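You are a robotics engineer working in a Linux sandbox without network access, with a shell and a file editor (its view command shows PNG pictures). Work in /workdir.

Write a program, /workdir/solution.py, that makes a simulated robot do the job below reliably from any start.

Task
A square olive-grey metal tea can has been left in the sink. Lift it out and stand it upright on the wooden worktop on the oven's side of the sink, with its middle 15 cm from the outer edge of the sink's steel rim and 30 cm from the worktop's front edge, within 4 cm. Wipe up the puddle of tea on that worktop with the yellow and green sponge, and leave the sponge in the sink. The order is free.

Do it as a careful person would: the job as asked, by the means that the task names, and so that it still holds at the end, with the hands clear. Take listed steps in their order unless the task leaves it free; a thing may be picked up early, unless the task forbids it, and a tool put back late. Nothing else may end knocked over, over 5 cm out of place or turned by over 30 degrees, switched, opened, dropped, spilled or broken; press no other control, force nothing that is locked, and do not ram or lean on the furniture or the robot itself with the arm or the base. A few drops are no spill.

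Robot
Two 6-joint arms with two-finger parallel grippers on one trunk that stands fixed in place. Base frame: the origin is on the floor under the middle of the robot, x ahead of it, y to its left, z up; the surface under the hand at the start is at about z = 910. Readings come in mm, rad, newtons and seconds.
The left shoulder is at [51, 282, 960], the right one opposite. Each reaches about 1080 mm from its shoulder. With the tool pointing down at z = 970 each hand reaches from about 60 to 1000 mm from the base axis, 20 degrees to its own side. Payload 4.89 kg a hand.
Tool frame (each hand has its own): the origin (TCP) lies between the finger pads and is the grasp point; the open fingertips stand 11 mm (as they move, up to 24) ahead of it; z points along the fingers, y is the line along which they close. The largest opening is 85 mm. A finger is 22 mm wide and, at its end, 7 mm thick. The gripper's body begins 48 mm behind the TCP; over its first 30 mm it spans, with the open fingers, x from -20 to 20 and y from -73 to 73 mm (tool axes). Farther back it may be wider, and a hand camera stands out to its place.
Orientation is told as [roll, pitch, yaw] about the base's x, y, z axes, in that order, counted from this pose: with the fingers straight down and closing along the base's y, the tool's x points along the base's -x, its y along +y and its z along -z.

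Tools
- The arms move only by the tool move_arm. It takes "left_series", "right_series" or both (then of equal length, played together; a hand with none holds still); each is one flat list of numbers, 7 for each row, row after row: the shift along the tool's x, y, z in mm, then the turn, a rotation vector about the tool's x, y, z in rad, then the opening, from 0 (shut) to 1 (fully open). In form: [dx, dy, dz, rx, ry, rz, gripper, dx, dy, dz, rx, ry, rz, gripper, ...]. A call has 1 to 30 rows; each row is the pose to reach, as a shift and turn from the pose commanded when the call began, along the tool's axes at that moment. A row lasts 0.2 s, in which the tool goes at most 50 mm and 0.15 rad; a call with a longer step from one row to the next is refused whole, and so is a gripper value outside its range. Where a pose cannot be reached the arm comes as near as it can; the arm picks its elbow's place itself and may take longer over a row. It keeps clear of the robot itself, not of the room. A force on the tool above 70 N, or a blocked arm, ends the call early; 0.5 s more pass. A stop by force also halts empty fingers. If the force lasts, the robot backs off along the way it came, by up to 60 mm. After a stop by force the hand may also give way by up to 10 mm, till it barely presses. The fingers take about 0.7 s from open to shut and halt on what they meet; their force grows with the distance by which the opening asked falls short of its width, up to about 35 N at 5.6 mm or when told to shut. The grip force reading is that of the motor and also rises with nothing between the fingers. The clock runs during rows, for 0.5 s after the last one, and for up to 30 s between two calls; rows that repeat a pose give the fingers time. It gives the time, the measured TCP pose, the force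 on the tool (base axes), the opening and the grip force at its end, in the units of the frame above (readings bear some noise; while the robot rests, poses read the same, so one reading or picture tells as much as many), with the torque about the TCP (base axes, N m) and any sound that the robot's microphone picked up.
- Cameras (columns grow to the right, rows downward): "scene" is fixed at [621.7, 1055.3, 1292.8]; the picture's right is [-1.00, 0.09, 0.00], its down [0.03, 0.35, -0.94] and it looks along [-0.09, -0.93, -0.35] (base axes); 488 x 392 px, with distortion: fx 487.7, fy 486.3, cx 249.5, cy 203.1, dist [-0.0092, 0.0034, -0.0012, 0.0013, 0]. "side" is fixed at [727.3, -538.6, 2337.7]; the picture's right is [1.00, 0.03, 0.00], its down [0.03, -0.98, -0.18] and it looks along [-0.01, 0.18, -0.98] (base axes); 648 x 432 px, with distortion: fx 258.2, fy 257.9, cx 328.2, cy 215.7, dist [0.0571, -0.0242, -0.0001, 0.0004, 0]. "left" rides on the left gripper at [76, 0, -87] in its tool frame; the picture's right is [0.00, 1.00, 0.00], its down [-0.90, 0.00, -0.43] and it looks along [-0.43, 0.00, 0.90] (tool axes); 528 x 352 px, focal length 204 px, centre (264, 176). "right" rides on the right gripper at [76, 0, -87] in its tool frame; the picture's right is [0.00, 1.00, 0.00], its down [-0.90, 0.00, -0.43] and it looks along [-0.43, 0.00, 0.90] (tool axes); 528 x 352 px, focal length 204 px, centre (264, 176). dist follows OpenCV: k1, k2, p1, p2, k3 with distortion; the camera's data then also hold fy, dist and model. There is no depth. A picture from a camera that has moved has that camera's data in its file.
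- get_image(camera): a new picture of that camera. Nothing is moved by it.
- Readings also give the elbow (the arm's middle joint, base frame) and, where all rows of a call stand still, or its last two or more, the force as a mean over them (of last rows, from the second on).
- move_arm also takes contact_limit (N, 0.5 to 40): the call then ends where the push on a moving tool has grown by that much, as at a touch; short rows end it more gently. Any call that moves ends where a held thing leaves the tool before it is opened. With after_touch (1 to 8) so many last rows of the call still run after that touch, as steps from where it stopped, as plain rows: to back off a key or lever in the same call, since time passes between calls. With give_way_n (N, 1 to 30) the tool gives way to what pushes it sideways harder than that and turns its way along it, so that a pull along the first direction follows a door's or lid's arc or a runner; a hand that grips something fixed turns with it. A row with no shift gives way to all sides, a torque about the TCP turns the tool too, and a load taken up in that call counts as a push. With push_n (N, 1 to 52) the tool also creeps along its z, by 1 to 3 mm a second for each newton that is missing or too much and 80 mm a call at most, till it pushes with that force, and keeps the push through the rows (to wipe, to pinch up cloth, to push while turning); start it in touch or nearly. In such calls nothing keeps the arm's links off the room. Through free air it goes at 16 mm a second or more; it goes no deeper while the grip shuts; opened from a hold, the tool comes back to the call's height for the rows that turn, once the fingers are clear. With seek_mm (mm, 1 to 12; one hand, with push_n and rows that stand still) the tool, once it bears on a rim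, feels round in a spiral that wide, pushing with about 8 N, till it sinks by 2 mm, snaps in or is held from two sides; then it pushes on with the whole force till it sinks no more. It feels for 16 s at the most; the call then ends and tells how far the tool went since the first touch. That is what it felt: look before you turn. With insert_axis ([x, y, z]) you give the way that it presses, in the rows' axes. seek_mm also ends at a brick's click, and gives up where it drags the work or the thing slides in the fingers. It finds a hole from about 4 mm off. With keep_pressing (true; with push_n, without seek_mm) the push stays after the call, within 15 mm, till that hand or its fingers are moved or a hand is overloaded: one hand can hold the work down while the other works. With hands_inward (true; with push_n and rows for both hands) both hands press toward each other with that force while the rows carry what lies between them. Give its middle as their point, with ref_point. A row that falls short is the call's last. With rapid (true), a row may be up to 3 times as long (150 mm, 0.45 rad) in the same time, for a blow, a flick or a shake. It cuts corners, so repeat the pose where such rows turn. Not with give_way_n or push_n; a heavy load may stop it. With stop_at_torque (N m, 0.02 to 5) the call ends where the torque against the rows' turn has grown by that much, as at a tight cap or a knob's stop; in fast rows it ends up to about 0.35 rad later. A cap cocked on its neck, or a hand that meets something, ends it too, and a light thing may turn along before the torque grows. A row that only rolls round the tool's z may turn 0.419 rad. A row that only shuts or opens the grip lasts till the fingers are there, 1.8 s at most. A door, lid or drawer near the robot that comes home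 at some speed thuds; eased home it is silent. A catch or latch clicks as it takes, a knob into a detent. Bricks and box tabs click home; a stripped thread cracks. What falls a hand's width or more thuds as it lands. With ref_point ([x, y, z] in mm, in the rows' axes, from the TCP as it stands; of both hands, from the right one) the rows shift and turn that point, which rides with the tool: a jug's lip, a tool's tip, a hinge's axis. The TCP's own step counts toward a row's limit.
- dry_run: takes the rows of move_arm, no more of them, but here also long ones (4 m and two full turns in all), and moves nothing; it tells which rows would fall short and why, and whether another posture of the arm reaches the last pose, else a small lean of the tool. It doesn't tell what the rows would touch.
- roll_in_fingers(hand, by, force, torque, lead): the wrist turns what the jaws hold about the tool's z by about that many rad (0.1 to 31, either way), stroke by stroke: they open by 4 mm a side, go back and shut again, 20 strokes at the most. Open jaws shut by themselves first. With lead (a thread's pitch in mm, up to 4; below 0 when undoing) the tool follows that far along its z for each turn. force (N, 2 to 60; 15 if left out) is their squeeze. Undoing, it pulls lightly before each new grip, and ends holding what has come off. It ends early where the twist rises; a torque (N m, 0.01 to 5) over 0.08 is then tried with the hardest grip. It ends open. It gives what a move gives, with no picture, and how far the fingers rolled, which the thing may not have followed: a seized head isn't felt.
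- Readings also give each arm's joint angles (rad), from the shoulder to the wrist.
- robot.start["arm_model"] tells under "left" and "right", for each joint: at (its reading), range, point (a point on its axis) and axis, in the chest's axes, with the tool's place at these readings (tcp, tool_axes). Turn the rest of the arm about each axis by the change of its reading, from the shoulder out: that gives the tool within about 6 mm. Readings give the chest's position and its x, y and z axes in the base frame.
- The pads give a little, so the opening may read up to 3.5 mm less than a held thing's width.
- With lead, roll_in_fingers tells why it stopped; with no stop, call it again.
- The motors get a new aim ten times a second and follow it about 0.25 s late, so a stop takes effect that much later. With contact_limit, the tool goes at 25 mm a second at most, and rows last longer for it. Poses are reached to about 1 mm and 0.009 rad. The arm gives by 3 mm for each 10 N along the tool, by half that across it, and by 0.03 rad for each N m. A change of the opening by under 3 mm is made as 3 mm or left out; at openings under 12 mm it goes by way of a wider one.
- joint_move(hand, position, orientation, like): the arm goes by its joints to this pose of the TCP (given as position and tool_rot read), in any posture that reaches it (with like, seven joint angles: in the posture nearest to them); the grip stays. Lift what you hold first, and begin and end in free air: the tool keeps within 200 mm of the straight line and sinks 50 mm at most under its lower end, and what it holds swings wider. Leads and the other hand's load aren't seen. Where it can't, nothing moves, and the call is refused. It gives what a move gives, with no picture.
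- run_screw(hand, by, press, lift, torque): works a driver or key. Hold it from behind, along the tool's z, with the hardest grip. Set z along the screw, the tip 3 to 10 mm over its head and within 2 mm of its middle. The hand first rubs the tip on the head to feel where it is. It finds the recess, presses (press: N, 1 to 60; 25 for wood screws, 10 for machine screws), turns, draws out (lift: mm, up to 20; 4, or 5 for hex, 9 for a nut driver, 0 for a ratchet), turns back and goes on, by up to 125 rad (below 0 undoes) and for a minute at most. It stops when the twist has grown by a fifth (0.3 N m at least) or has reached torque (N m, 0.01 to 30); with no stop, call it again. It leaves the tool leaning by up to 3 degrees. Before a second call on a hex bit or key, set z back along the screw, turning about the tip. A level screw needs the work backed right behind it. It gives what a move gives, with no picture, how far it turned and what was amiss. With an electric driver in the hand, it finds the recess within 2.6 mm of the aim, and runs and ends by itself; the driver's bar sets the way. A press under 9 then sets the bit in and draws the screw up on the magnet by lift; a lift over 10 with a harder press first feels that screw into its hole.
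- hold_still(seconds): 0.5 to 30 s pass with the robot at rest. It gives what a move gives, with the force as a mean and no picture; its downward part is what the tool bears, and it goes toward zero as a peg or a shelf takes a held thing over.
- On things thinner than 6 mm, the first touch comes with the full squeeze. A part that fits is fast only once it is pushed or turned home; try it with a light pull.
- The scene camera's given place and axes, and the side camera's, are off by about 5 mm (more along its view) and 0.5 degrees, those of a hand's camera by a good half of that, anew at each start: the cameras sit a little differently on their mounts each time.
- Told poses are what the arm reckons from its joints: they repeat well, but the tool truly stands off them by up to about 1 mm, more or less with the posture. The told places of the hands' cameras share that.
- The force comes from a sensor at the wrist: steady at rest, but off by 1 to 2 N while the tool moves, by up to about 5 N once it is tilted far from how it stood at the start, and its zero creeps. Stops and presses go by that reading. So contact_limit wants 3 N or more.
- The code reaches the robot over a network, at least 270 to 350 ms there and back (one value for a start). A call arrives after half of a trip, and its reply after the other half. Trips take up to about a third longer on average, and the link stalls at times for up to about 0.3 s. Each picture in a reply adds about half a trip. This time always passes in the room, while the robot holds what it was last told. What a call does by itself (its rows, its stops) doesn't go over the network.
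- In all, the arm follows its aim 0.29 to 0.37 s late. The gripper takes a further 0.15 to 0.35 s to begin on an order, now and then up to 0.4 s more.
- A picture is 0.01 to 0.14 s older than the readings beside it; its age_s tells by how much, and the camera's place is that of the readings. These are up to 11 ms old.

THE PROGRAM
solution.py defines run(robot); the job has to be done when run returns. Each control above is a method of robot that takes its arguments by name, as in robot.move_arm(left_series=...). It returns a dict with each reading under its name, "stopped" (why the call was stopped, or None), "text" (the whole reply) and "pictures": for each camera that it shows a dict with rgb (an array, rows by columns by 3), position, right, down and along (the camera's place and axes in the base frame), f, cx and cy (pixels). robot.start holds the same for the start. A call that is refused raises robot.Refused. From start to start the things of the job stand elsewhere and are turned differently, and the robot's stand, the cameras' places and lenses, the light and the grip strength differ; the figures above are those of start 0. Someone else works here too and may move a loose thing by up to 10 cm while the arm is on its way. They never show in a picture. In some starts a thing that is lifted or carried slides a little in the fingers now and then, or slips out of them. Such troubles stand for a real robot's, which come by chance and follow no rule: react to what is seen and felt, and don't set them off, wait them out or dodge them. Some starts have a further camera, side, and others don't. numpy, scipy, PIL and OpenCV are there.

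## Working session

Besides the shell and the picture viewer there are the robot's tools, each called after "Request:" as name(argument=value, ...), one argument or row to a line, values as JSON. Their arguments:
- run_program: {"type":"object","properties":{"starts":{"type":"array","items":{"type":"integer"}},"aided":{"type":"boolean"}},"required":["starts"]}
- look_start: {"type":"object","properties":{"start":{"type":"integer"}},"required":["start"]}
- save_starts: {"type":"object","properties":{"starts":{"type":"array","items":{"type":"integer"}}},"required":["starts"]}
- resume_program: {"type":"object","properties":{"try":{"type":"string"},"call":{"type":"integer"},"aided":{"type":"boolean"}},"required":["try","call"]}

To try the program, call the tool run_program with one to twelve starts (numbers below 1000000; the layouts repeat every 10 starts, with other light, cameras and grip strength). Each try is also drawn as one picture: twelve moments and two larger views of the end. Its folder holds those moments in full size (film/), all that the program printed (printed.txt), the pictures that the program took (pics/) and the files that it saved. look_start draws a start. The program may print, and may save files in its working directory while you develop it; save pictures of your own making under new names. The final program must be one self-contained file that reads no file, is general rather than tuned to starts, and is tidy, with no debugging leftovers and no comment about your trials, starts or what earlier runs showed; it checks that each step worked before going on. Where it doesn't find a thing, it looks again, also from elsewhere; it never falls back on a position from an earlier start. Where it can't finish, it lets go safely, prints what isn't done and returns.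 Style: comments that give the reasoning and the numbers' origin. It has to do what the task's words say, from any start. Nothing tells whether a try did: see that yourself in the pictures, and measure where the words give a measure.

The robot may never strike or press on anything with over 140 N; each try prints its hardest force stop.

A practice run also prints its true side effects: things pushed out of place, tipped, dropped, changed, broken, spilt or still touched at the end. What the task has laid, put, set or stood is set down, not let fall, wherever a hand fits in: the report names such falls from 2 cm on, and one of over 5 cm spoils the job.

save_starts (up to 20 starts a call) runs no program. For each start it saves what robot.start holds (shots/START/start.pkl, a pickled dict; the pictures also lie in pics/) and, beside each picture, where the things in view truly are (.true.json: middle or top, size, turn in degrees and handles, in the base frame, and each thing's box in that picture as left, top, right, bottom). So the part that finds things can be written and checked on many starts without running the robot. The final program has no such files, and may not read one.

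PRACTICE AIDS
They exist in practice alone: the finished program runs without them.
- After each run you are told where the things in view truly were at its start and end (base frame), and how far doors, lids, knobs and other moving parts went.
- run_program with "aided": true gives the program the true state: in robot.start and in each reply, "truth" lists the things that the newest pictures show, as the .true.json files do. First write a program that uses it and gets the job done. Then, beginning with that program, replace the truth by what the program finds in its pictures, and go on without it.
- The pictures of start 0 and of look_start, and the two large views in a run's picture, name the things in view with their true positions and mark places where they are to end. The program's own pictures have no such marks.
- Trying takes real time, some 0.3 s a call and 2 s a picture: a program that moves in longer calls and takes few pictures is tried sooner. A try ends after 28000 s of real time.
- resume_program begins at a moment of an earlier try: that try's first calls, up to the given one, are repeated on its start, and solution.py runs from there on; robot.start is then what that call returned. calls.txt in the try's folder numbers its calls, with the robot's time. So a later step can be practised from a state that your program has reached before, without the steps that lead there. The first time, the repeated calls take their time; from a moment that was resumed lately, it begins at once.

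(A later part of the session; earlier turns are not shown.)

```bash
cd /workdir/dev; cat p2.py p3.py
```

```text
# ---------------------------------------------------------------------------------------- seeing

class View:
    """One picture with its camera, read at points of the room."""

    def __init__(self, picture, tool=None, width=OPEN, mount=(0.0, 0.0, 0.0)):
        """A hand's camera also needs the tool's pose and opening, and the error of its mount."""
        self.rgb = np.asarray(picture["rgb"], np.float32)
        self.position = np.array(picture["position"], float)
        self.axes = np.array([picture["right"], picture["down"], picture["along"]], float).T
        self.focal = np.array([picture["f"], picture.get("fy", picture["f"])])
        self.centre = np.array([picture["cx"], picture["cy"]]) - 0.5    # pixel 0 spans 0 to 1
        self.lens = picture.get("dist")
        # In logarithms the light's strength and colour only add a constant.
        self.log = np.log(self.rgb + 12)
        self.tensors = {}
        self.free = np.ones(self.rgb.shape[:2], np.float32)     # 0 where the hand hides the room
        if tool is not None:
            self.position += axes_of(tool) @ mount
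            self.hide_hand(tool, width)

    def hide_hand(self, tool, width):
        half, tip = width / 2, fingertip(width)
        parts = [grid((-12, 12), (half - 2, half + 10), (tip + 2, tip - 38)),
                 np.r_[grid((-16, 16), (half - 2, half + 18), (tip - 36,)), grid((-21, 21), (14, 76), (-72,))],
                 grid((-20, 20), (0, 40), (-48, -70))]
        for corners, side in itertools.product(parts, (1, -1)):
            self.hide((corners * [1, side, 1]) @ axes_of(tool).T + tool[:3])

    def hide(self, points, margin=0):
        """Mark as not free what lies behind the hull of the points, grown by the margin."""
        if len(points):
            pixels = self.pixels(points[:, None] + margin * np.r_[np.eye(3), -np.eye(3)]).reshape(-1, 2)
            cv2.fillConvexPoly(self.free, cv2.convexHull(np.round(pixels).astype(np.int32)), 0)

    def pixels(self, points):
        seen = (points - self.position) @ self.axes
        depth = np.maximum(seen[..., 2], 1e-3)
        x, y = np.clip(seen[..., 0] / depth, -9, 9), np.clip(seen[..., 1] / depth, -9, 9)
        if self.lens is not None:
            k1, k2, p1, p2, k3 = self.lens
            r2 = np.minimum(x * x + y * y, 2.5)     # farther out the polynomial may fold back
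            gain = 1 + r2 * (k1 + r2 * (k2 + r2 * k3))
            x, y = (x * gain + 2 * p1 * x * y + p2 * (r2 + 2 * x * x),
                    y * gain + 2 * p2 * x * y + p1 * (r2 + 2 * y * y))
        return (np.stack([x, y], -1) * self.focal + self.centre).astype(np.float32)

    @staticmethod
    def read(image, pixels):
        """The image at a two-dimensional array of pixels; 0 outside."""
        return np.concatenate([cv2.remap(image, part, None, cv2.INTER_LINEAR)     # takes < 32767 rows
                               for part in np.array_split(pixels, len(pixels) // 30000 + 1)])

    def edge_support(self, points, directions, blur):
        """How clearly (-1 to 1) the picture has an edge through each point along its direction.

        Either side may be the brighter one and contrast counts only up to a point, since steel
        shows whatever it mirrors. Also gives whether each point is in free view.
        """
        if blur not in self.tensors:
            smooth = cv2.GaussianBlur(self.log, (0, 0), 0.7)
            dx, dy = (cv2.Sobel(smooth, -1, *order) / 8 for order in ((1, 0), (0, 1)))
            tensor = np.dstack([(dx * dx - dy * dy).mean(2), 2 * (dx * dy).mean(2)])
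            size = np.sqrt((dx * dx + dy * dy).mean(2))[..., None]
            tensor /= (size + 1e-4) * (size + 0.05)     # a slope of 5 % a pixel counts half
            self.tensors[blur] = cv2.GaussianBlur(tensor, (0, 0), blur) if blur else tensor
        pixels = self.pixels(points)
        u, v = np.moveaxis(self.pixels(points + 2 * directions) - pixels, -1, 0)
        tensor = self.read(self.tensors[blur], pixels)
        support = (tensor[..., 0] * (v * v - u * u) - tensor[..., 1] * 2 * u * v) / (u * u + v * v + 1e-9)
        return support, self.read(self.free, pixels) > 0.99


def segments(ends, count):
    """Points spread along line segments (pairs of ends), and their directions."""
    ends = np.asarray(ends, float)
    run = ends[:, 1] - ends[:, 0]
    points = ends[:, :1] + ((np.arange(count) + 0.5) / count)[:, None] * run[:, None]
    return points.reshape(-1, 3), np.repeat(run / np.linalg.norm(run, axis=1, keepdims=True), count, 0)


def placed(points, places):
    """Points of a shape for each row of places (x, y, yaw)."""
    return (np.einsum("nij,mj->nmi", turn_z(places[:, 2]), points)
            + np.c_[places[:, :2], np.zeros(len(places))][:, None])


def find_sink(views, near=None):
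    """The kitchen, from the straight edges of the bowl's mouth and the rim; None if not in view."""
    (a, b), z = MOUTH, RIM_Z
    p, q = MOUTH - BOWL_CORNER
    points, directions = segments(
        [[(s * a, -q, z), (s * a, q, z)] for s in (-1, 1)] + [[(-p, s * b, z), (p, s * b, z)] for s in (-1, 1)]
        + [[(-a, s * RIM_SIDE, z), (a, s * RIM_SIDE, z)] for s in (-1, 1)]
        + [[(RIM_FRONT, -b, z), (RIM_FRONT, b, z)]], 8)

    def score(places, blur):
        total = 0
        for view in views:
            support, free = view.edge_support(placed(points, places), placed(directions, places * [0, 0, 1]), blur)
            total = total + (support * free).mean(1)
        return total / len(views)

    if near is None:
        # The robot faces the counter, with the sink somewhere within the reach of its arms.
        places = grid(np.arange(450, 1000, 8), np.arange(-800, 800, 8), (-0.06, 0, 0.06))
        starts = places[np.argsort(-score(places, 1.5))[:12]]
    else:
        starts = [[*near.origin[:2], near.yaw]]
    place, quality = max((climb(lambda places: score(places, 0.5), start, (4, 4, 0.02), 4) for start in starts),
                         key=lambda found: found[1])
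    return (Kitchen(*place), quality) if quality > 0.0 else None


def mount_error(view, tool, width):
    """How far a hand's camera sits off its told place (tool axes), from the open fingers in its picture.

    The error is some 3 mm, as much as the fingers have to spare beside the can.
    """
    # A finger's end as it shows: its rounded edges take a millimetre or so off the told size.
    half, tip, side, thick = width / 2, fingertip(width) - 1.5, 10.2, 7.0
    corners = np.array([(-side, half, tip - 30), (-side, half, tip), (side, half, tip),
                        (side, half + thick, tip), (side, half + thick, tip - 15)])
    outline = np.stack([corners[:-1], corners[1:]], 1)
    points, directions = segments(np.r_[outline, outline * [1, -1, 1]], 8)
    outward = np.repeat([(0, -1, 0), (0, -1, 0), (1, 0, 1), (0, 1, 0)], 8, 0)
    outward = np.r_[outward, outward * [1, -1, 1]]
    axes = axes_of(tool)

    def score(errors, blur):
        seen = (points - errors[:, None]) @ axes.T + tool[:3]
        support, _ = view.edge_support(seen, directions @ axes.T, blur)
        # The fingers are black, so the outline has to be darker on their side than on the other.
        inner, outer = (view.read(view.log, view.pixels(seen + way * outward @ axes.T)).mean(2) for way in (-1, 1))
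        return (support + 0.5 * np.clip(outer - inner, -1, 1)).mean(1)

    errors = grid(*[np.arange(-12, 12.1, 1.2)] * 3)
    return climb(lambda errors: score(errors, 0), errors[np.argmax(score(errors, 1.0))], (0.6, 0.6, 0.6), 3)[0]


def find_front_edge(views, kitchen):
    """x of the worktop's front edge, the clearest long line ahead of the rim; None if not in view."""
    xs = np.arange(RIM_FRONT - 160, RIM_FRONT - 20)
    lines = kitchen.to_base(grid(xs, np.arange(-700, 200, 10), [WORKTOP_Z])).reshape(len(xs), -1, 3)
    total, count = 0, 0
    for view in views:
        sides = [view.pixels(lines + way * kitchen.turn[:, 0]) for way in (-4, 4)]
        free = np.minimum(*[view.read(view.free, side) for side in sides]) > 0.99
        step = np.linalg.norm(view.read(view.log, sides[0]) - view.read(view.log, sides[1]), axis=2)
        total, count = total + (step * free).sum(1), count + free.sum(1)
    contrast = total / np.maximum(count, 20)
    return xs[np.argmax(contrast)] if contrast.max() > 0.3 else None    # the grain's lines stay below that


class Box:
    """The can or the sponge where it was seen: its middle, its yaw and its half sizes as it lies."""

    def __init__(self, centre, yaw, half):
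        self.centre, self.yaw, self.half = np.array(centre, float), yaw, half

    def balls(self):
        return box_balls(self.centre, turn_z(self.yaw), self.half)

    def in_sink(self):
        return self.centre[2] < RIM_Z


def find_sponge(views, kitchen, near=None):
    pass


def find_can(views, kitchen, near=None):
    pass


def find_tea(views, kitchen):
    pass
```

```bash
cd /workdir/dev; cat p4.py p5.py wrap.py
```

```text
# ---------------------------------------------------------------------------------------- moving

CAMERA = np.array([76.0, 0.0, -87.0])       # on the hand, in tool axes; then its right, down and view
CAMERA_AXES = np.array([[0, 1, 0], [-0.902, 0, -0.431], [-0.431, 0, 0.902]]).T
NOTHING = np.zeros((0, 4))


def pose_distance(a, b):
    """How far apart poses are, with 100 mm (about the camera's arm) for each rad."""
    return np.linalg.norm((a - b) * [1, 1, 1, 100, 100, 100], axis=-1)


class Arm:
    """One arm: knows its pose, opening and load, finds free ways and moves along them."""

    MARGIN = 25.0       # kept from everything on the way: covers errors of the model and of tracking

    def __init__(self, robot, hand):
        self.robot, self.hand, self.shape = robot, hand, ArmShape(robot.start, hand)
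        self.reply = robot.start
        self.pose = self.told = np.r_[self.reading("position"), self.reading("tool_rot")]
        self.opening = OPEN
        self.load = NOTHING     # balls of what it holds, in tool axes
        self.kitchen = None
        self.mount = mount_error(View(robot.start["pictures"][hand]), self.told, self.reading("width"))

    def reading(self, name):
        return self.reply[f"{self.hand}_{name}"]

    def view(self, picture=None):
        picture = picture or self.robot.get_image(camera=self.hand)["pictures"][self.hand]
        view = View(picture, self.told, self.reading("width"), self.mount)
        view.hide(self.load[:, :3] @ axes_of(self.told).T + self.told[:3], 22)
        return view

    def room(self, poses, things=NOTHING, load=None):
        """For each pose, the mm to spare toward furniture, things (balls) and the arm's limits."""
        poses = np.atleast_2d(poses)
        axes = axes_of(poses)
        spare, centres, radii = self.shape.solve(poses, axes)
        balls = np.r_[hand_balls(OPEN), self.load if load is None else load]
        centres = np.concatenate([centres, balls[:, :3] @ axes.transpose(0, 2, 1) + poses[:, None, :3]], 1)
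        radii = np.r_[radii, balls[:, 3]]
        gaps = self.kitchen.distance(centres)
        if len(things):
            apart = cdist(centres.reshape(-1, 3), things[:, :3]) - things[:, 3]
            gaps = np.minimum(gaps, apart.min(1).reshape(gaps.shape))
        return np.minimum(spare, (gaps - radii).min(1))

    def route(self, start, end, things, load=None):
        """A short free way of straight legs, as its corners; None if none is found."""
        ends = np.array([start, end])
        room_at_ends = self.room(ends, things, load)

        def fit(poses):
            # An end that lies in a tight place asks for less room near it.
            needed = (room_at_ends - 2 + 0.12 * pose_distance(poses[:, None], ends)).min(1)
            return self.room(poses, things, load) >= np.minimum(needed, self.MARGIN)

        def free(a, b):
            poses = np.linspace(a, b, int(pose_distance(a, b) / 12) + 2)
            return fit(poses[::4]).all() and fit(poses).all()

        if free(start, end):
            return [end]
        # Corners to choose from lie round the ends and the middle, mostly above them and toward the
        # robot. Their orientations lie between those of the ends, so a level load stays level.
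        steps = grid((-220, -140, -70, -25, 0, 40), (-140, -60, 0, 60, 140), (-60, 0, 60, 120, 180, 230))
        shares = grid((0, 0.5, 1), (0, 0.5, 1))
        middles = start + np.repeat(shares, 3, axis=1) * (end - start)
        nodes = (middles[:, None] + np.c_[steps, 0 * steps]).reshape(-1, 6)
        nodes = np.unique(np.round(nodes[fit(nodes)], 3), axis=0)
        nodes = np.r_[ends, nodes[np.random.default_rng(0).permutation(len(nodes))[:500]]]
        # Best-first search; a leg is only tested when its turn comes. Each corner costs like 60 mm.
        to_end = 1.5 * pose_distance(nodes, end)
        queue, came_from = [(0.0, 0.0, 0, None)], {}
        for _ in range(6000):
            while queue and queue[0][2] in came_from:
                heapq.heappop(queue)
            if not queue:
                break
            _, cost, node, before = heapq.heappop(queue)
            if before is not None and not free(nodes[before], nodes[node]):
                continue
            came_from[node] = before
            if node == 1:
                corners = [end]
                while node != 0:
                    node = came_from[node]
                    if node != 0 and not free(nodes[came_from[node]], corners[0]):
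                        corners.insert(0, nodes[node])
                return corners
            legs = pose_distance(nodes, nodes[node])
            for k in {1, *np.argsort(legs)[:120]} - came_from.keys():
                heapq.heappush(queue, (cost + legs[k] + 60 + to_end[k], cost + legs[k] + 60, k, node))
        return None

    def line(self, target, speed=180.0, **options):
        """Go straight to the pose. Gives True if a contact_limit among the options ended the move."""
        start = self.pose
        # Rows last 0.2 s and may turn 0.15 rad; a load is turned at half that rate.
        turn = np.linalg.norm(target[3:] - start[3:]) / (0.07 if len(self.load) else 0.12)
        count = int(max(np.linalg.norm(target[:3] - start[:3]) / (0.2 * speed), turn)) + 1
        # Half steps at both ends ease the start and the stop.
        shares = np.r_[np.arange(0.5, count), count] / count
        poses = start + shares[:, None] * (target - start)
        for part in np.array_split(poses, len(poses) // 24 + 1):     # so under half a turn a call
            axes = axes_of(self.pose)
            rows = np.c_[(part[:, :3] - self.pose[:3]) @ axes,
                         Rotation.from_matrix(axes.T @ axes_of(part)).as_rotvec(),
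                         np.full(len(part), self.opening / OPEN)]
            if self.play(rows, part[-1], **options):
                return True
        if pose_distance(self.told, target) > 8:
            raise Trouble(f"the {self.hand} hand didn't get where it was sent")
        return False

    def play(self, rows, aim, **options):
        before = self.pose
        self.reply = self.robot.move_arm(**{f"{self.hand}_series": np.ravel(rows).tolist()}, **options)
        self.told = np.r_[self.reading("position"), self.reading("tool_rot")]
        stopped = self.reply["stopped"]
        if stopped:     # somewhere between the two poses
            aim = min(np.linspace(before, aim, 20), key=lambda pose: pose_distance(
                pose, np.r_[self.told[:5], pose[5] + wrapped(self.told[5] - pose[5])]))
        self.told[5] = aim[5] + wrapped(self.told[5] - aim[5])
        # Rows count from the commanded pose, which isn't told: it is the aim, unless the arm fell short.
        off = stopped or pose_distance(self.told, aim) > 4
        self.pose = self.told.copy() if off else aim + 0.3 * (self.told - aim)
        if stopped and "as much as was asked" not in stopped:
            raise Trouble(stopped)
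        return bool(stopped)

    def grip(self, opening):
        self.opening = opening
        self.play([0, 0, 0, 0, 0, 0, opening / OPEN], self.pose)

    def travel(self, target, things, speed=180.0):
        corners = self.route(self.pose, target, things)
        if corners is None:
            raise Trouble(f"no free way for the {self.hand} hand")
        for corner in corners:
            self.line(corner, speed)

    def carry(self, balls, pose=None):
        """The balls (base frame) in the axes of the tool at this pose, or where it is."""
        pose = self.pose if pose is None else pose
        return np.c_[(balls[:, :3] - pose[:3]) @ axes_of(pose), balls[:, 3]]

    def first_reached(self, poses, costs, things):
        """Go to the cheapest of the poses that has a free way to it; False if none has."""
        for pose in poses[np.argsort(costs)[:6]]:
            corners = self.route(self.pose, pose, things)
            if corners is not None:
                for corner in corners:
                    self.line(corner)
                return True
        return False

    def look_at(self, point, distance, yaw, things, across=0.0):
        """A view of the point from about this distance and heading, or None if the arm can't get one.

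        With across, the point is put that far off the picture's middle (a tangent), beside a load.
        """
        lean = (0.0,) if len(self.load) else np.radians([-30, -15, 0, 15])
        choices = grid(distance * np.array([0.85, 1, 1.2]), lean, np.radians(np.arange(-90, 91, 15)),
                       (-2 * np.pi, 0, 2 * np.pi))
        poses = np.zeros((len(choices), 6))
        poses[:, 3:5] = self.pose[3:5] if len(self.load) else 0
        poses[:, 4] += choices[:, 1]
        poses[:, 5] = self.kitchen.yaw + yaw + choices[:, 2] + choices[:, 3]
        # A little above the picture's middle, since the fingers fill its lower corners.
        ray = CAMERA_AXES @ [across, -0.1, 1] / np.hypot(across, 1)
        poses[:, :3] = point - np.einsum("nij,nj->ni", axes_of(poses), CAMERA + choices[:, :1] * ray)
        costs = np.abs(choices[:, 0] / distance - 1) + np.abs(choices[:, 1]) + np.abs(choices[:, 2])
        fits = self.room(poses, things) > self.MARGIN
        return self.view() if self.first_reached(poses[fits], costs[fits], things) else None

    def park(self, things):
        """Draw back to the arm's own side, in front of the counter, out of the other arm's way."""
        self.travel(np.array([300, -480 * self.shape.side, 1200, 0, 0, 0.0]), things)


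# --------------------------------------------------------------------------------------- the job

class Handling:
    """How one of the two things is found and held."""

    def __init__(self, name, find, symmetry, depth, squeeze, rolls, speed):
        self.name, self.find = name, find
        self.symmetry = symmetry    # it looks the same after this turn
        self.depth = depth          # of the TCP under its top
        self.squeeze = squeeze      # the opening asked
        self.rolls = rolls          # sideways leans of the hand that it puts up with
        self.speed = speed          # of carrying, mm/s


# The pads lie along the can's top 35 mm and are told to shut, for the full force. The sponge is
# pinched from 60 to 44 mm across its middle; the fingertips then stay 8 mm above its underside.
THE_CAN = Handling("can", find_can, np.pi / 2, 22.0, 0.0, (0.0,), 120.0)
THE_SPONGE = Handling("sponge", find_sponge, np.pi, 3.0, 44.0, (0.0, -0.2, 0.2), 150.0)
HOVER = 65.0    # the last look is from this far back along the fingers
LIFT = 40.0     # a thing is lifted and lowered straight for this far: more than the sponge's height


def backed_off(poses, by):
    """The poses drawn back along the fingers."""
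    poses = np.array(poses, float)
    poses[..., :3] -= by * axes_of(poses)[..., 2]
    return poses


class Job:
    def __init__(self, robot):
        self.robot = robot
        self.arms = {hand: Arm(robot, hand) for hand in HANDS}
        self.active = None
        self.kitchen = self.goal = None
        self.seen = {THE_CAN: None, THE_SPONGE: None}
        self.tea = None         # points of the worktop that are wet; None until that is known
        self.wiped = False

    # ---- looking

    def things(self, but=None):
        """Balls of the can and the sponge, where they were last seen."""
        return np.concatenate([NOTHING] + [box.balls() for kind, box in self.seen.items()
                                           if box is not None and kind is not but])

    def use(self, hand):
        """The arm of that hand, with the other one out of its way."""
        if hand != self.active:
            self.arms["left" if hand == "right" else "right"].park(self.things())
            self.active = hand
        return self.arms[hand]

    def set_kitchen(self, kitchen):
        self.kitchen = kitchen
        for arm in self.arms.values():
            arm.kitchen = kitchen

    def nearest_hand(self, point):
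        return min(HANDS, key=lambda hand: np.linalg.norm(self.arms[hand].shape.base[:2] - point[:2]))

    def look(self, hand, spots):
        """Views of spots, each a point in the kitchen's frame, a distance and a heading."""
        arm = self.use(hand)
        views = [arm.look_at(self.kitchen.to_base(point), distance, yaw, self.things())
                 for point, distance, yaw in spots]
        return [view for view in views if view is not None]

    def look_into_sink(self, again=False):
        # From two sides, so that the fingers or the rim hide no corner in both views.
        spots = ([((0, 60, 790), 330, 0.8), ((0, -60, 790), 330, -0.8)] if again else
                 [((0, -100, 790), 360, 0.0), ((0, 100, 790), 360, 0.0)])
        return self.look(self.nearest_hand(self.kitchen.origin), spots)

    def look_over_worktop(self, again=False):
        spots = ([((50, -720, WORKTOP_Z), 420, 0.0), ((50, -430, WORKTOP_Z), 420, -1.0)] if again else
                 [((-100, -430, WORKTOP_Z), 380, 0.0), ((-80, -740, WORKTOP_Z), 400, -0.7)])
        return self.look("right", spots)

    def survey(self):
        start = self.robot.start["pictures"]
        views = [arm.view(start[hand]) for hand, arm in self.arms.items()]
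        self.set_kitchen(find_sink(views + [View(start["scene"])])[0])
        self.set_kitchen(find_sink(views, self.kitchen)[0])
        sink = self.look_into_sink()
        self.set_kitchen(find_sink(views + sink, self.kitchen)[0])
        self.seen[THE_CAN] = find_can(sink, self.kitchen)
        top = self.look_over_worktop()
        front = find_front_edge(views + sink + top, self.kitchen)
        self.goal = self.kitchen.to_base([front + GOAL_FROM_FRONT, -RIM_SIDE - GOAL_FROM_RIM, WORKTOP_Z])
        self.seen[THE_SPONGE] = find_sponge(top, self.kitchen)
        self.tea = find_tea(top, self.kitchen)
        self.look("right", [(self.kitchen.to_local(self.tea.mean(0)), 250, yaw) for yaw in (-1.0, 0.0)])

    # ---- planning

    def set_down_pose(self, arm, kind, spots, grasp, load):
        """The best pose in which a load that was taken with this grasp rests on one of the spots.

        Gives its merit and the pose. The merit is the room to spare, up to 30 mm, less a little
        for turning and for standing close to the other thing.
        """
        box, things = self.seen[kind], self.things(but=kind)
        choices = grid(np.arange(len(spots)), np.radians(np.arange(-270, 271, 15)))
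        poses = np.tile(np.r_[0, 0, 2 * box.half[2] - kind.depth, 0, grasp[4], 0], (len(choices), 1))
        poses[:, :3] += spots[choices[:, 0].astype(int)]
        poses[:, 5] = self.kitchen.yaw + choices[:, 1]
        room = np.minimum(arm.room(shifted(poses, [0, 0, LIFT]), things, load),
                          arm.room(backed_off(poses, HOVER), things, NOTHING))
        # Down there the fingertips are meant to be near the surface: only the rest needs room.
        room = np.minimum(room, arm.room(shifted(poses, [0, 0, 22]), things, NOTHING))
        merit = np.minimum(room, 30) - 2 * np.abs(poses[:, 5] - grasp[5])
        if len(things):
            merit -= 0.05 * np.maximum(200 - cdist(poses[:, :2], things[:, :2]).min(1), 0)
        merit[room < 8] = -np.inf
        return merit.max(), poses[np.argmax(merit)]

    def grasps(self, arm, kind):
        """The grasps for which the arm has room, with their merits: leaning counts against them."""
        box, things = self.seen[kind], self.things(but=kind)
        yaws = wrapped(box.yaw, kind.symmetry) + np.arange(-2 * np.pi, 2.1 * np.pi, kind.symmetry)
        angles = grid(kind.rolls, np.radians(np.arange(-40, 41, 10)), yaws)
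        poses = np.c_[np.tile(box.centre + [0, 0, box.half[2] - kind.depth], (len(angles), 1)), angles]
        room = np.minimum.reduce([arm.room(stage, things, NOTHING) for stage in (
            shifted(poses, [0, 0, 22 if kind is THE_SPONGE else 0]), backed_off(poses, HOVER),
            shifted(poses, [0, 0, LIFT]))])
        merits = (np.minimum(room, 30) - 20 * np.abs(angles[:, 1]) - 60 * np.abs(angles[:, 0])
                  - 2 * np.abs(angles[:, 2] - arm.shape.heading(box.centre)))
        return poses[room > 4], merits[room > 4]

    def plan(self, kind, stops, hands=HANDS):
        """Hand and grasp with which the thing can be taken to one spot of each stop in turn, or None."""
        options = []
        for hand in hands:
            arm, onward = self.arms[hand], {}
            for grasp, merit in zip(*self.grasps(arm, kind)):
                if grasp[4] not in onward:      # with any yaw it sits the same in the hand
                    level = grasp * [1, 1, 1, 0, 1, 1]
                    load = arm.carry(self.seen[kind].balls(), level)
                    onward[grasp[4]] = sum(self.set_down_pose(arm, kind, spots, level, load)[0] for spots in stops)
                options.append((merit + onward[grasp[4]], hand, grasp))
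        for merit, hand, grasp in sorted(options, key=lambda option: -option[0])[:8]:
            arm = self.arms[hand]
            if merit > -np.inf and arm.route(arm.pose, backed_off(grasp, HOVER), self.things()) is not None:
                return hand, grasp
        return None

    def sink_spots(self):
        return self.kitchen.to_base(grid(np.arange(-120, 121, 30), np.arange(-160, 161, 40), [FLOOR_Z]))

    # ---- handling

    def pick(self, arm, kind, grasp):
        arm.travel(backed_off(grasp, HOVER), self.things())
        planned = self.seen[kind]
        box = self.seen[kind] = kind.find([arm.view()], self.kitchen, planned)
        grasp = grasp + np.r_[box.centre - planned.centre, 0, 0, wrapped(box.yaw - planned.yaw, kind.symmetry)]
        arm.line(backed_off(grasp, HOVER - 10), 100)
        kind.find([arm.view()], self.kitchen, planned)
        if arm.line(grasp, 25, contact_limit=6):
            raise Trouble(f"a finger met the {kind.name}")
        arm.grip(kind.squeeze)
        arm.load = arm.carry(box.balls(), grasp * [1, 1, 1, 0, 1, 1])
        arm.line(shifted(grasp, [0, 0, LIFT]), 60)
        arm.view()
        arm.line(arm.pose * [1, 1, 1, 0, 1, 1])

    def put(self, arm, kind, spots):
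        _, pose = self.set_down_pose(arm, kind, spots, arm.pose, arm.load)
        arm.travel(shifted(pose, [0, 0, LIFT]), self.things(but=kind), kind.speed)
        arm.view()
        arm.line(shifted(pose, [0, 0, -12]), 20, contact_limit=3.5)
        arm.grip(OPEN)
        arm.load = NOTHING
        box = self.seen[kind]
        self.seen[kind] = Box(pose[:3] + [0, 0, kind.depth - box.half[2]], pose[5], box.half)
        arm.line(backed_off(arm.pose, HOVER), 80)
        self.seen[kind] = kind.find([arm.view()], self.kitchen, self.seen[kind])

    def wipe(self, arm):
        things = self.things(but=THE_SPONGE)
        middle = self.tea.mean(0)
        _, pose = self.set_down_pose(arm, THE_SPONGE, middle[None], arm.pose, arm.load)
        turn = turn_z(pose[5])
        tea = (self.tea - middle) @ turn
        low, high = tea.min(0), tea.max(0)
        xs = np.linspace(low[0] + 10, high[0] - 10, int((high[0] - low[0] - 20) / 45) + 2)
        ends = [low[1] - 40, high[1] + 40]
        path = [shifted(pose, turn @ [x, y, 0]) for k, x in enumerate(xs) for y in ends[::(-1) ** k]]
        arm.travel(shifted(path[0], [0, 0, LIFT]), things, THE_SPONGE.speed)
        arm.line(shifted(path[0], [0, 0, -5]), 20, contact_limit=3.5)
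        z = arm.pose[2] - 2
        arm.line(np.r_[path[0][:2], z, path[0][3:]])
        for corner in path[1:]:
            arm.line(np.r_[corner[:2], z, corner[3:]], 70)
        arm.line(shifted(arm.pose, [0, 0, LIFT]), 80)
        for across in (-0.75, 0.75):
            arm.look_at(middle, 250, -0.5, things, across)

    def work(self):
        self.survey()
        hand, grasp = self.plan(THE_SPONGE, [self.tea.mean(0)[None], self.sink_spots()])
        arm = self.use(hand)
        self.pick(arm, THE_SPONGE, grasp)
        self.wipe(arm)
        self.put(arm, THE_SPONGE, self.sink_spots())
        self.seen[THE_CAN] = find_can(self.look_into_sink(True), self.kitchen)
        hand, grasp = self.plan(THE_CAN, [self.goal[None]])
        arm = self.use(hand)
        self.pick(arm, THE_CAN, grasp)
        self.put(arm, THE_CAN, self.goal[None])
        self.look_over_worktop(True)
        self.look_into_sink()
        self.arms[self.active].park(self.things())


def run(robot):
    Job(robot).work()


# ---- development wrapper (aided data collection)
import pickle as _pk, time as _time, traceback as _tb
_LOG=[]; _T={}
class _Spy:
    def __init__(s,r):
        s.r=r; s.start=r.start; s.Refused=r.Refused; s.note(r.start); s.n=0
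    def note(s,rep):
        for t in rep.get('truth',[]): _T[t['name']]=t
    def __getattr__(s,name):
        f=getattr(s.r,name)
        def call(**kw):
            rep=f(**kw); s.note(rep); s.n+=1
            if name=='move_arm':
                h='left' if 'left_series' in kw else 'right'
                print(f"  #{s.n} t{rep['clock']} {h} {len(kw[h+'_series'])//7}r",rep[h+'_position'],rep[h+'_tool_rot'],'F',rep[h+'_ft_force'],'w',rep[h+'_width'],rep[h+'_grasp_force'],(rep['stopped'] or '')[:150],[l for l in rep['text'].split('\n') if 'sound' in l or 'heard' in l] or '')
            else: print(f"  #{s.n}",name,kw)
            return rep
        return call
_view=Arm.view
def _v(self,picture=None):
    picture=picture or self.robot.get_image(camera=self.hand)["pictures"][self.hand]
    _LOG.append(dict(n=self.robot.n,pic=picture,hand=self.hand,told=self.told.copy(),width=self.reading('width'),mount=self.mount,load=self.load,truth=dict(_T),kitchen=None if self.kitchen is None else (*self.kitchen.origin[:2],self.kitchen.yaw)))
    return _view(self,picture)
Arm.view=_v
if 1:
    def find_can(views,kitchen,near=None):
        t=_T['olive tea tin']; print('CAN',t['centre'],t['yaw'],t['tilt']); return Box(t['centre'],np.radians(t['yaw']),CAN)
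    def find_sponge(views,kitchen,near=None):
        t=_T['sponge']; C=np.array(t['corners']); e=max([C[1]-C[0],C[2]-C[1]],key=lambda v:np.hypot(*v[:2])); print('SPONGE',t['centre'])
        return Box(t['centre'],np.arctan2(e[1],e[0]),SPONGE)
    def find_tea(views,kitchen):
        return kitchen.to_base(grid((-210,-130),(-635,-535),[910]))
    THE_CAN.find=find_can; THE_SPONGE.find=find_sponge
_run=run
def run(robot):
    try: _run(_Spy(robot))
    except Exception: print(_tb.format_exc())
    finally: _pk.dump(_LOG,open('views.pkl','wb')); print('cpu',_time.process_time())
```

```bash
cd /workdir; ls runs; ls runs/006_start5 runs/006_start5/pics | head -60; cat dev/util.py dev/sheet.py; grep -n "SPONGE\|CAN" runs/006_start*/printed.txt | cut -c1-150 | head -130
```

```text
002_start8
003_start0
006_start1
006_start10
006_start11
006_start16
006_start19
006_start2
006_start4
006_start5
006_start6
006_start7
006_start8
006_start9
runs/006_start5:
calls.txt
film
film.png
pics
printed.txt
solution.py
views.pkl

runs/006_start5/pics:
000_left.json
000_left.png
000_right.json
000_right.png
000_scene.json
000_scene.png
000_side.json
000_side.png
004_left.json
004_left.png
008_left.json
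008_left.png
012_right.json
012_right.png
014_right.json
014_right.png
017_right.json
017_right.png
019_right.json
019_right.png
025_left.json
025_left.png
027_left.json
027_left.png
032_left.json
032_left.png
052_left.json
052_left.png
055_left.json
055_left.png
059_left.json
059_left.png
064_left.json
064_left.png
067_left.json
067_left.png
072_left.json
072_left.png
074_left.json
074_left.png
076_left.json
076_left.png
081_left.json
081_left.png
087_left.json
087_left.png
092_left.json
092_left.png
096_right.json
096_right.png
import pickle,sys,cv2,numpy as np,json,glob
def project(cam,P):
    P=np.asarray(P,float); d=P-np.asarray(cam['position'])
    z=d@np.asarray(cam['along']); x=d@np.asarray(cam['right'])/z; y=d@np.asarray(cam['down'])/z
    if cam.get('dist') is not None:
        k1,k2,p1,p2,k3=cam['dist']; r2=x*x+y*y; g=1+r2*(k1+r2*(k2+r2*k3))
        x,y=x*g+2*p1*x*y+p2*(r2+2*x*x), y*g+p1*(r2+2*y*y)+2*p2*x*y
    uv=np.stack([cam['cx']+cam['f']*x,cam['cy']+cam.get('fy',cam['f'])*y],-1)
    uv[z<=1]=-1e4
    return uv
def ortho(cam,x0,x1,y0,y1,z,res=1.0):
    xs=np.arange(x0,x1,res); ys=np.arange(y0,y1,res)
    X,Y=np.meshgrid(xs,ys,indexing='ij')
    uv=project(cam,np.stack([X,Y,np.full_like(X,z)],-1)).astype(np.float32)
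    return cv2.remap(cam['rgb'],uv[...,0],uv[...,1],cv2.INTER_CUBIC)
def load(i):
    s=pickle.load(open(f'/workdir/shots/{i}/start.pkl','rb'))
    T={}
    for f in glob.glob(f'/workdir/shots/{i}/pics/*.true.json'):
        for t in json.load(open(f))['things']: T[t['name']]=t
    return s,T
def save(n,im): cv2.imwrite(n,np.ascontiguousarray(im[...,::-1]))
import sys,glob,cv2,numpy as np,os
def sheet(files,out,cols=4,w=480,h=320):
    t=[]
    for f in files:
        im=cv2.resize(cv2.imread(f),(w,h),interpolation=cv2.INTER_AREA); cv2.putText(im,'/'.join(f.split('/')[-3::2])[4:-4],(3,14),0,.5,(0,255,255),1); t.append(im)
    while len(t)%cols: t.append(np.zeros_like(t[0]))
    cv2.imwrite(out,np.vstack([np.hstack(t[k:k+cols]) for k in range(0,len(t),cols)]))
if __name__=='__main__':
    d=glob.glob(f'/workdir/runs/{sys.argv[1]}*')[0]
    pat=sys.argv[2] if len(sys.argv)>2 else '*'
    fs=sorted(f for p in pat.split(',') for f in glob.glob(d+f'/pics/{p}.png'))
    a,b=(int(sys.argv[3]),int(sys.argv[4])) if len(sys.argv)>4 else (0,9999)
    fs=[f for f in fs if a<=int(os.path.basename(f).split('_')[0])<=b]
    print(len(fs)); sheet(fs[:24],'/workdir/dev/c.png')
runs/006_start1/printed.txt:7:CAN [636.0, 400.0, 787.0] 111.0 0
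runs/006_start1/printed.txt:13:SPONGE [660.0, -503.0, 926.0]
runs/006_start1/printed.txt:20:SPONGE [660.0, -503.0, 926.0]
runs/006_start1/printed.txt:23:SPONGE [660.0, -503.0, 926.0]
runs/006_start1/printed.txt:52:SPONGE [663.0, 233.0, 756.0]
runs/006_start1/printed.txt:61:CAN [636.0, 400.0, 787.0] 111.0 0
runs/006_start1/printed.txt:64:CAN [636.0, 400.0, 787.0] 111.0 0
runs/006_start1/printed.txt:67:CAN [636.0, 400.0, 787.0] 111.0 0
runs/006_start1/printed.txt:80:CAN [679.0, -67.0, 957.0] 105.0 0
runs/006_start10/printed.txt:7:CAN [578.0, 302.0, 787.0] 177.0 0
runs/006_start10/printed.txt:13:SPONGE [624.0, -180.0, 926.0]
runs/006_start10/printed.txt:21:SPONGE [624.0, -180.0, 926.0]
runs/006_start10/printed.txt:24:SPONGE [624.0, -180.0, 926.0]
runs/006_start10/printed.txt:53:SPONGE [735.0, 470.0, 756.0]
runs/006_start10/printed.txt:60:CAN [578.0, 302.0, 787.0] 177.0 0
runs/006_start10/printed.txt:65:CAN [562.0, 236.0, 787.0] 177.0 0
runs/006_start10/printed.txt:68:CAN [562.0, 236.0, 787.0] 177.0 0
runs/006_start10/printed.txt:81:CAN [629.0, -68.0, 957.0] -180.0 0
runs/006_start11/printed.txt:7:CAN [636.0, 400.0, 787.0] 111.0 0
runs/006_start11/printed.txt:13:SPONGE [660.0, -503.0, 926.0]
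runs/006_start11/printed.txt:20:SPONGE [660.0, -503.0, 926.0]
runs/006_start11/printed.txt:23:SPONGE [660.0, -503.0, 926.0]
runs/006_start11/printed.txt:52:SPONGE [658.0, 231.0, 756.0]
runs/006_start11/printed.txt:60:CAN [636.0, 400.0, 787.0] 111.0 0
runs/006_start11/printed.txt:63:CAN [636.0, 400.0, 787.0] 111.0 0
runs/006_start11/printed.txt:66:CAN [636.0, 400.0, 787.0] 111.0 0
runs/006_start11/printed.txt:79:CAN [680.0, -68.0, 957.0] 105.0 0
runs/006_start16/printed.txt:7:CAN [844.0, 227.0, 787.0] 47.0 0
runs/006_start16/printed.txt:13:SPONGE [816.0, -351.0, 926.0]
runs/006_start16/printed.txt:20:SPONGE [816.0, -351.0, 926.0]
runs/006_start16/printed.txt:23:SPONGE [816.0, -351.0, 926.0]
runs/006_start16/printed.txt:52:SPONGE [681.0, 230.0, 756.0]
runs/006_start16/printed.txt:60:CAN [844.0, 227.0, 787.0] 47.0 0
runs/006_start16/printed.txt:64:CAN [844.0, 227.0, 787.0] 47.0 0
runs/006_start16/printed.txt:67:CAN [844.0, 227.0, 787.0] 47.0 0
runs/006_start16/printed.txt:81:CAN [731.0, -70.0, 957.0] 45.0 0
runs/006_start19/printed.txt:7:CAN [862.0, 268.0, 787.0] -40.0 0
runs/006_start19/printed.txt:13:SPONGE [589.0, -426.0, 926.0]
runs/006_start19/printed.txt:20:SPONGE [589.0, -426.0, 926.0]
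runs/006_start19/printed.txt:23:SPONGE [589.0, -426.0, 926.0]
runs/006_start19/printed.txt:52:SPONGE [684.0, 177.0, 756.0]
runs/006_start19/printed.txt:60:CAN [862.0, 268.0, 787.0] -40.0 0
runs/006_start19/printed.txt:64:CAN [835.0, 319.0, 787.0] -38.0 0
runs/006_start19/printed.txt:67:CAN [835.0, 319.0, 787.0] -38.0 0
runs/006_start19/printed.txt:81:CAN [731.0, -123.0, 957.0] -45.0 0
runs/006_start2/printed.txt:7:CAN [606.0, 409.0, 787.0] 140.0 0
runs/006_start2/printed.txt:13:SPONGE [757.0, -268.0, 926.0]
runs/006_start2/printed.txt:20:SPONGE [757.0, -268.0, 926.0]
runs/006_start2/printed.txt:23:SPONGE [757.0, -268.0, 926.0]
runs/006_start2/printed.txt:50:SPONGE [661.0, 227.0, 756.0]
runs/006_start2/printed.txt:58:CAN [606.0, 409.0, 787.0] 140.0 0
runs/006_start2/printed.txt:62:CAN [606.0, 409.0, 787.0] 140.0 0
runs/006_start2/printed.txt:65:CAN [606.0, 409.0, 787.0] 140.0 0
runs/006_start2/printed.txt:78:CAN [674.0, -73.0, 957.0] 134.0 0
runs/006_start4/printed.txt:7:CAN [669.0, 419.0, 787.0] 26.0 0
runs/006_start4/printed.txt:13:SPONGE [444.0, -363.0, 926.0]
runs/006_start4/printed.txt:22:SPONGE [444.0, -363.0, 926.0]
runs/006_start4/printed.txt:25:SPONGE [444.0, -363.0, 926.0]
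runs/006_start4/printed.txt:54:SPONGE [776.0, 277.0, 756.0]
runs/006_start4/printed.txt:63:CAN [669.0, 419.0, 787.0] 26.0 0
runs/006_start4/printed.txt:67:CAN [669.0, 419.0, 787.0] 26.0 0
runs/006_start4/printed.txt:70:CAN [669.0, 419.0, 787.0] 26.0 0
runs/006_start4/printed.txt:84:CAN [678.0, -23.0, 957.0] 30.0 0
runs/006_start5/printed.txt:7:CAN [612.0, 251.0, 787.0] 105.0 0
runs/006_start5/printed.txt:13:SPONGE [800.0, -153.0, 926.0]
runs/006_start5/printed.txt:22:SPONGE [800.0, -153.0, 926.0]
runs/006_start5/printed.txt:25:SPONGE [800.0, -153.0, 926.0]
runs/006_start5/printed.txt:53:SPONGE [693.0, 480.0, 756.0]
runs/006_start5/printed.txt:60:CAN [612.0, 251.0, 787.0] 105.0 0
runs/006_start5/printed.txt:63:CAN [696.0, 258.0, 787.0] 104.0 0
runs/006_start5/printed.txt:66:CAN [696.0, 258.0, 787.0] 104.0 0
runs/006_start5/printed.txt:80:CAN [637.0, -20.0, 957.0] 105.0 0
runs/006_start6/printed.txt:7:CAN [844.0, 227.0, 787.0] 47.0 0
runs/006_start6/printed.txt:13:SPONGE [816.0, -351.0, 926.0]
runs/006_start6/printed.txt:20:SPONGE [816.0, -351.0, 926.0]
runs/006_start6/printed.txt:23:SPONGE [816.0, -351.0, 926.0]
runs/006_start6/printed.txt:52:SPONGE [655.0, 233.0, 756.0]
runs/006_start6/printed.txt:60:CAN [844.0, 227.0, 787.0] 47.0 0
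runs/006_start6/printed.txt:64:CAN [844.0, 227.0, 787.0] 47.0 0
runs/006_start6/printed.txt:67:CAN [844.0, 227.0, 787.0] 47.0 0
runs/006_start6/printed.txt:81:CAN [730.0, -69.0, 957.0] 45.0 0
runs/006_start7/printed.txt:7:CAN [685.0, 298.0, 787.0] -74.0 0
runs/006_start7/printed.txt:13:SPONGE [593.0, -551.0, 926.0]
runs/006_start7/printed.txt:20:SPONGE [593.0, -551.0, 926.0]
runs/006_start7/printed.txt:23:SPONGE [593.0, -551.0, 926.0]
runs/006_start7/printed.txt:50:SPONGE [579.0, 177.0, 756.0]
runs/006_start7/printed.txt:58:CAN [685.0, 298.0, 787.0] -74.0 0
runs/006_start7/printed.txt:62:CAN [727.0, 383.0, 787.0] -77.0 0
runs/006_start7/printed.txt:65:CAN [727.0, 383.0, 787.0] -77.0 0
runs/006_start7/printed.txt:79:CAN [629.0, -122.0, 957.0] -75.0 0
runs/006_start8/printed.txt:7:CAN [616.0, -238.0, 787.0] 11.0 0
runs/006_start8/printed.txt:12:SPONGE [731.0, -1050.0, 926.0]
runs/006_start8/printed.txt:19:SPONGE [731.0, -1050.0, 926.0]
runs/006_start8/printed.txt:22:SPONGE [731.0, -1050.0, 926.0]
runs/006_start8/printed.txt:51:SPONGE [776.0, -422.0, 756.0]
runs/006_start8/printed.txt:58:CAN [616.0, -238.0, 787.0] 11.0 0
runs/006_start8/printed.txt:62:CAN [616.0, -238.0, 787.0] 11.0 0
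runs/006_start8/printed.txt:65:CAN [616.0, -238.0, 787.0] 11.0 0
runs/006_start8/printed.txt:79:CAN [693.0, -706.0, 957.0] 48.0 0
runs/006_start9/printed.txt:7:CAN [862.0, 268.0, 787.0] -40.0 0
runs/006_start9/printed.txt:13:SPONGE [589.0, -426.0, 926.0]
runs/006_start9/printed.txt:20:SPONGE [589.0, -426.0, 926.0]
runs/006_start9/printed.txt:23:SPONGE [589.0, -426.0, 926.0]
runs/006_start9/printed.txt:52:SPONGE [683.0, 181.0, 756.0]
runs/006_start9/printed.txt:60:CAN [862.0, 268.0, 787.0] -40.0 0
runs/006_start9/printed.txt:64:CAN [862.0, 268.0, 787.0] -40.0 0
runs/006_start9/printed.txt:67:CAN [862.0, 268.0, 787.0] -40.0 0
runs/006_start9/printed.txt:81:CAN [731.0, -120.0, 957.0] -44.0 0
```

```bash
cd /workdir/dev; python sheet.py 006_start5 '*left,*right' 0 200
```

```text
26
```

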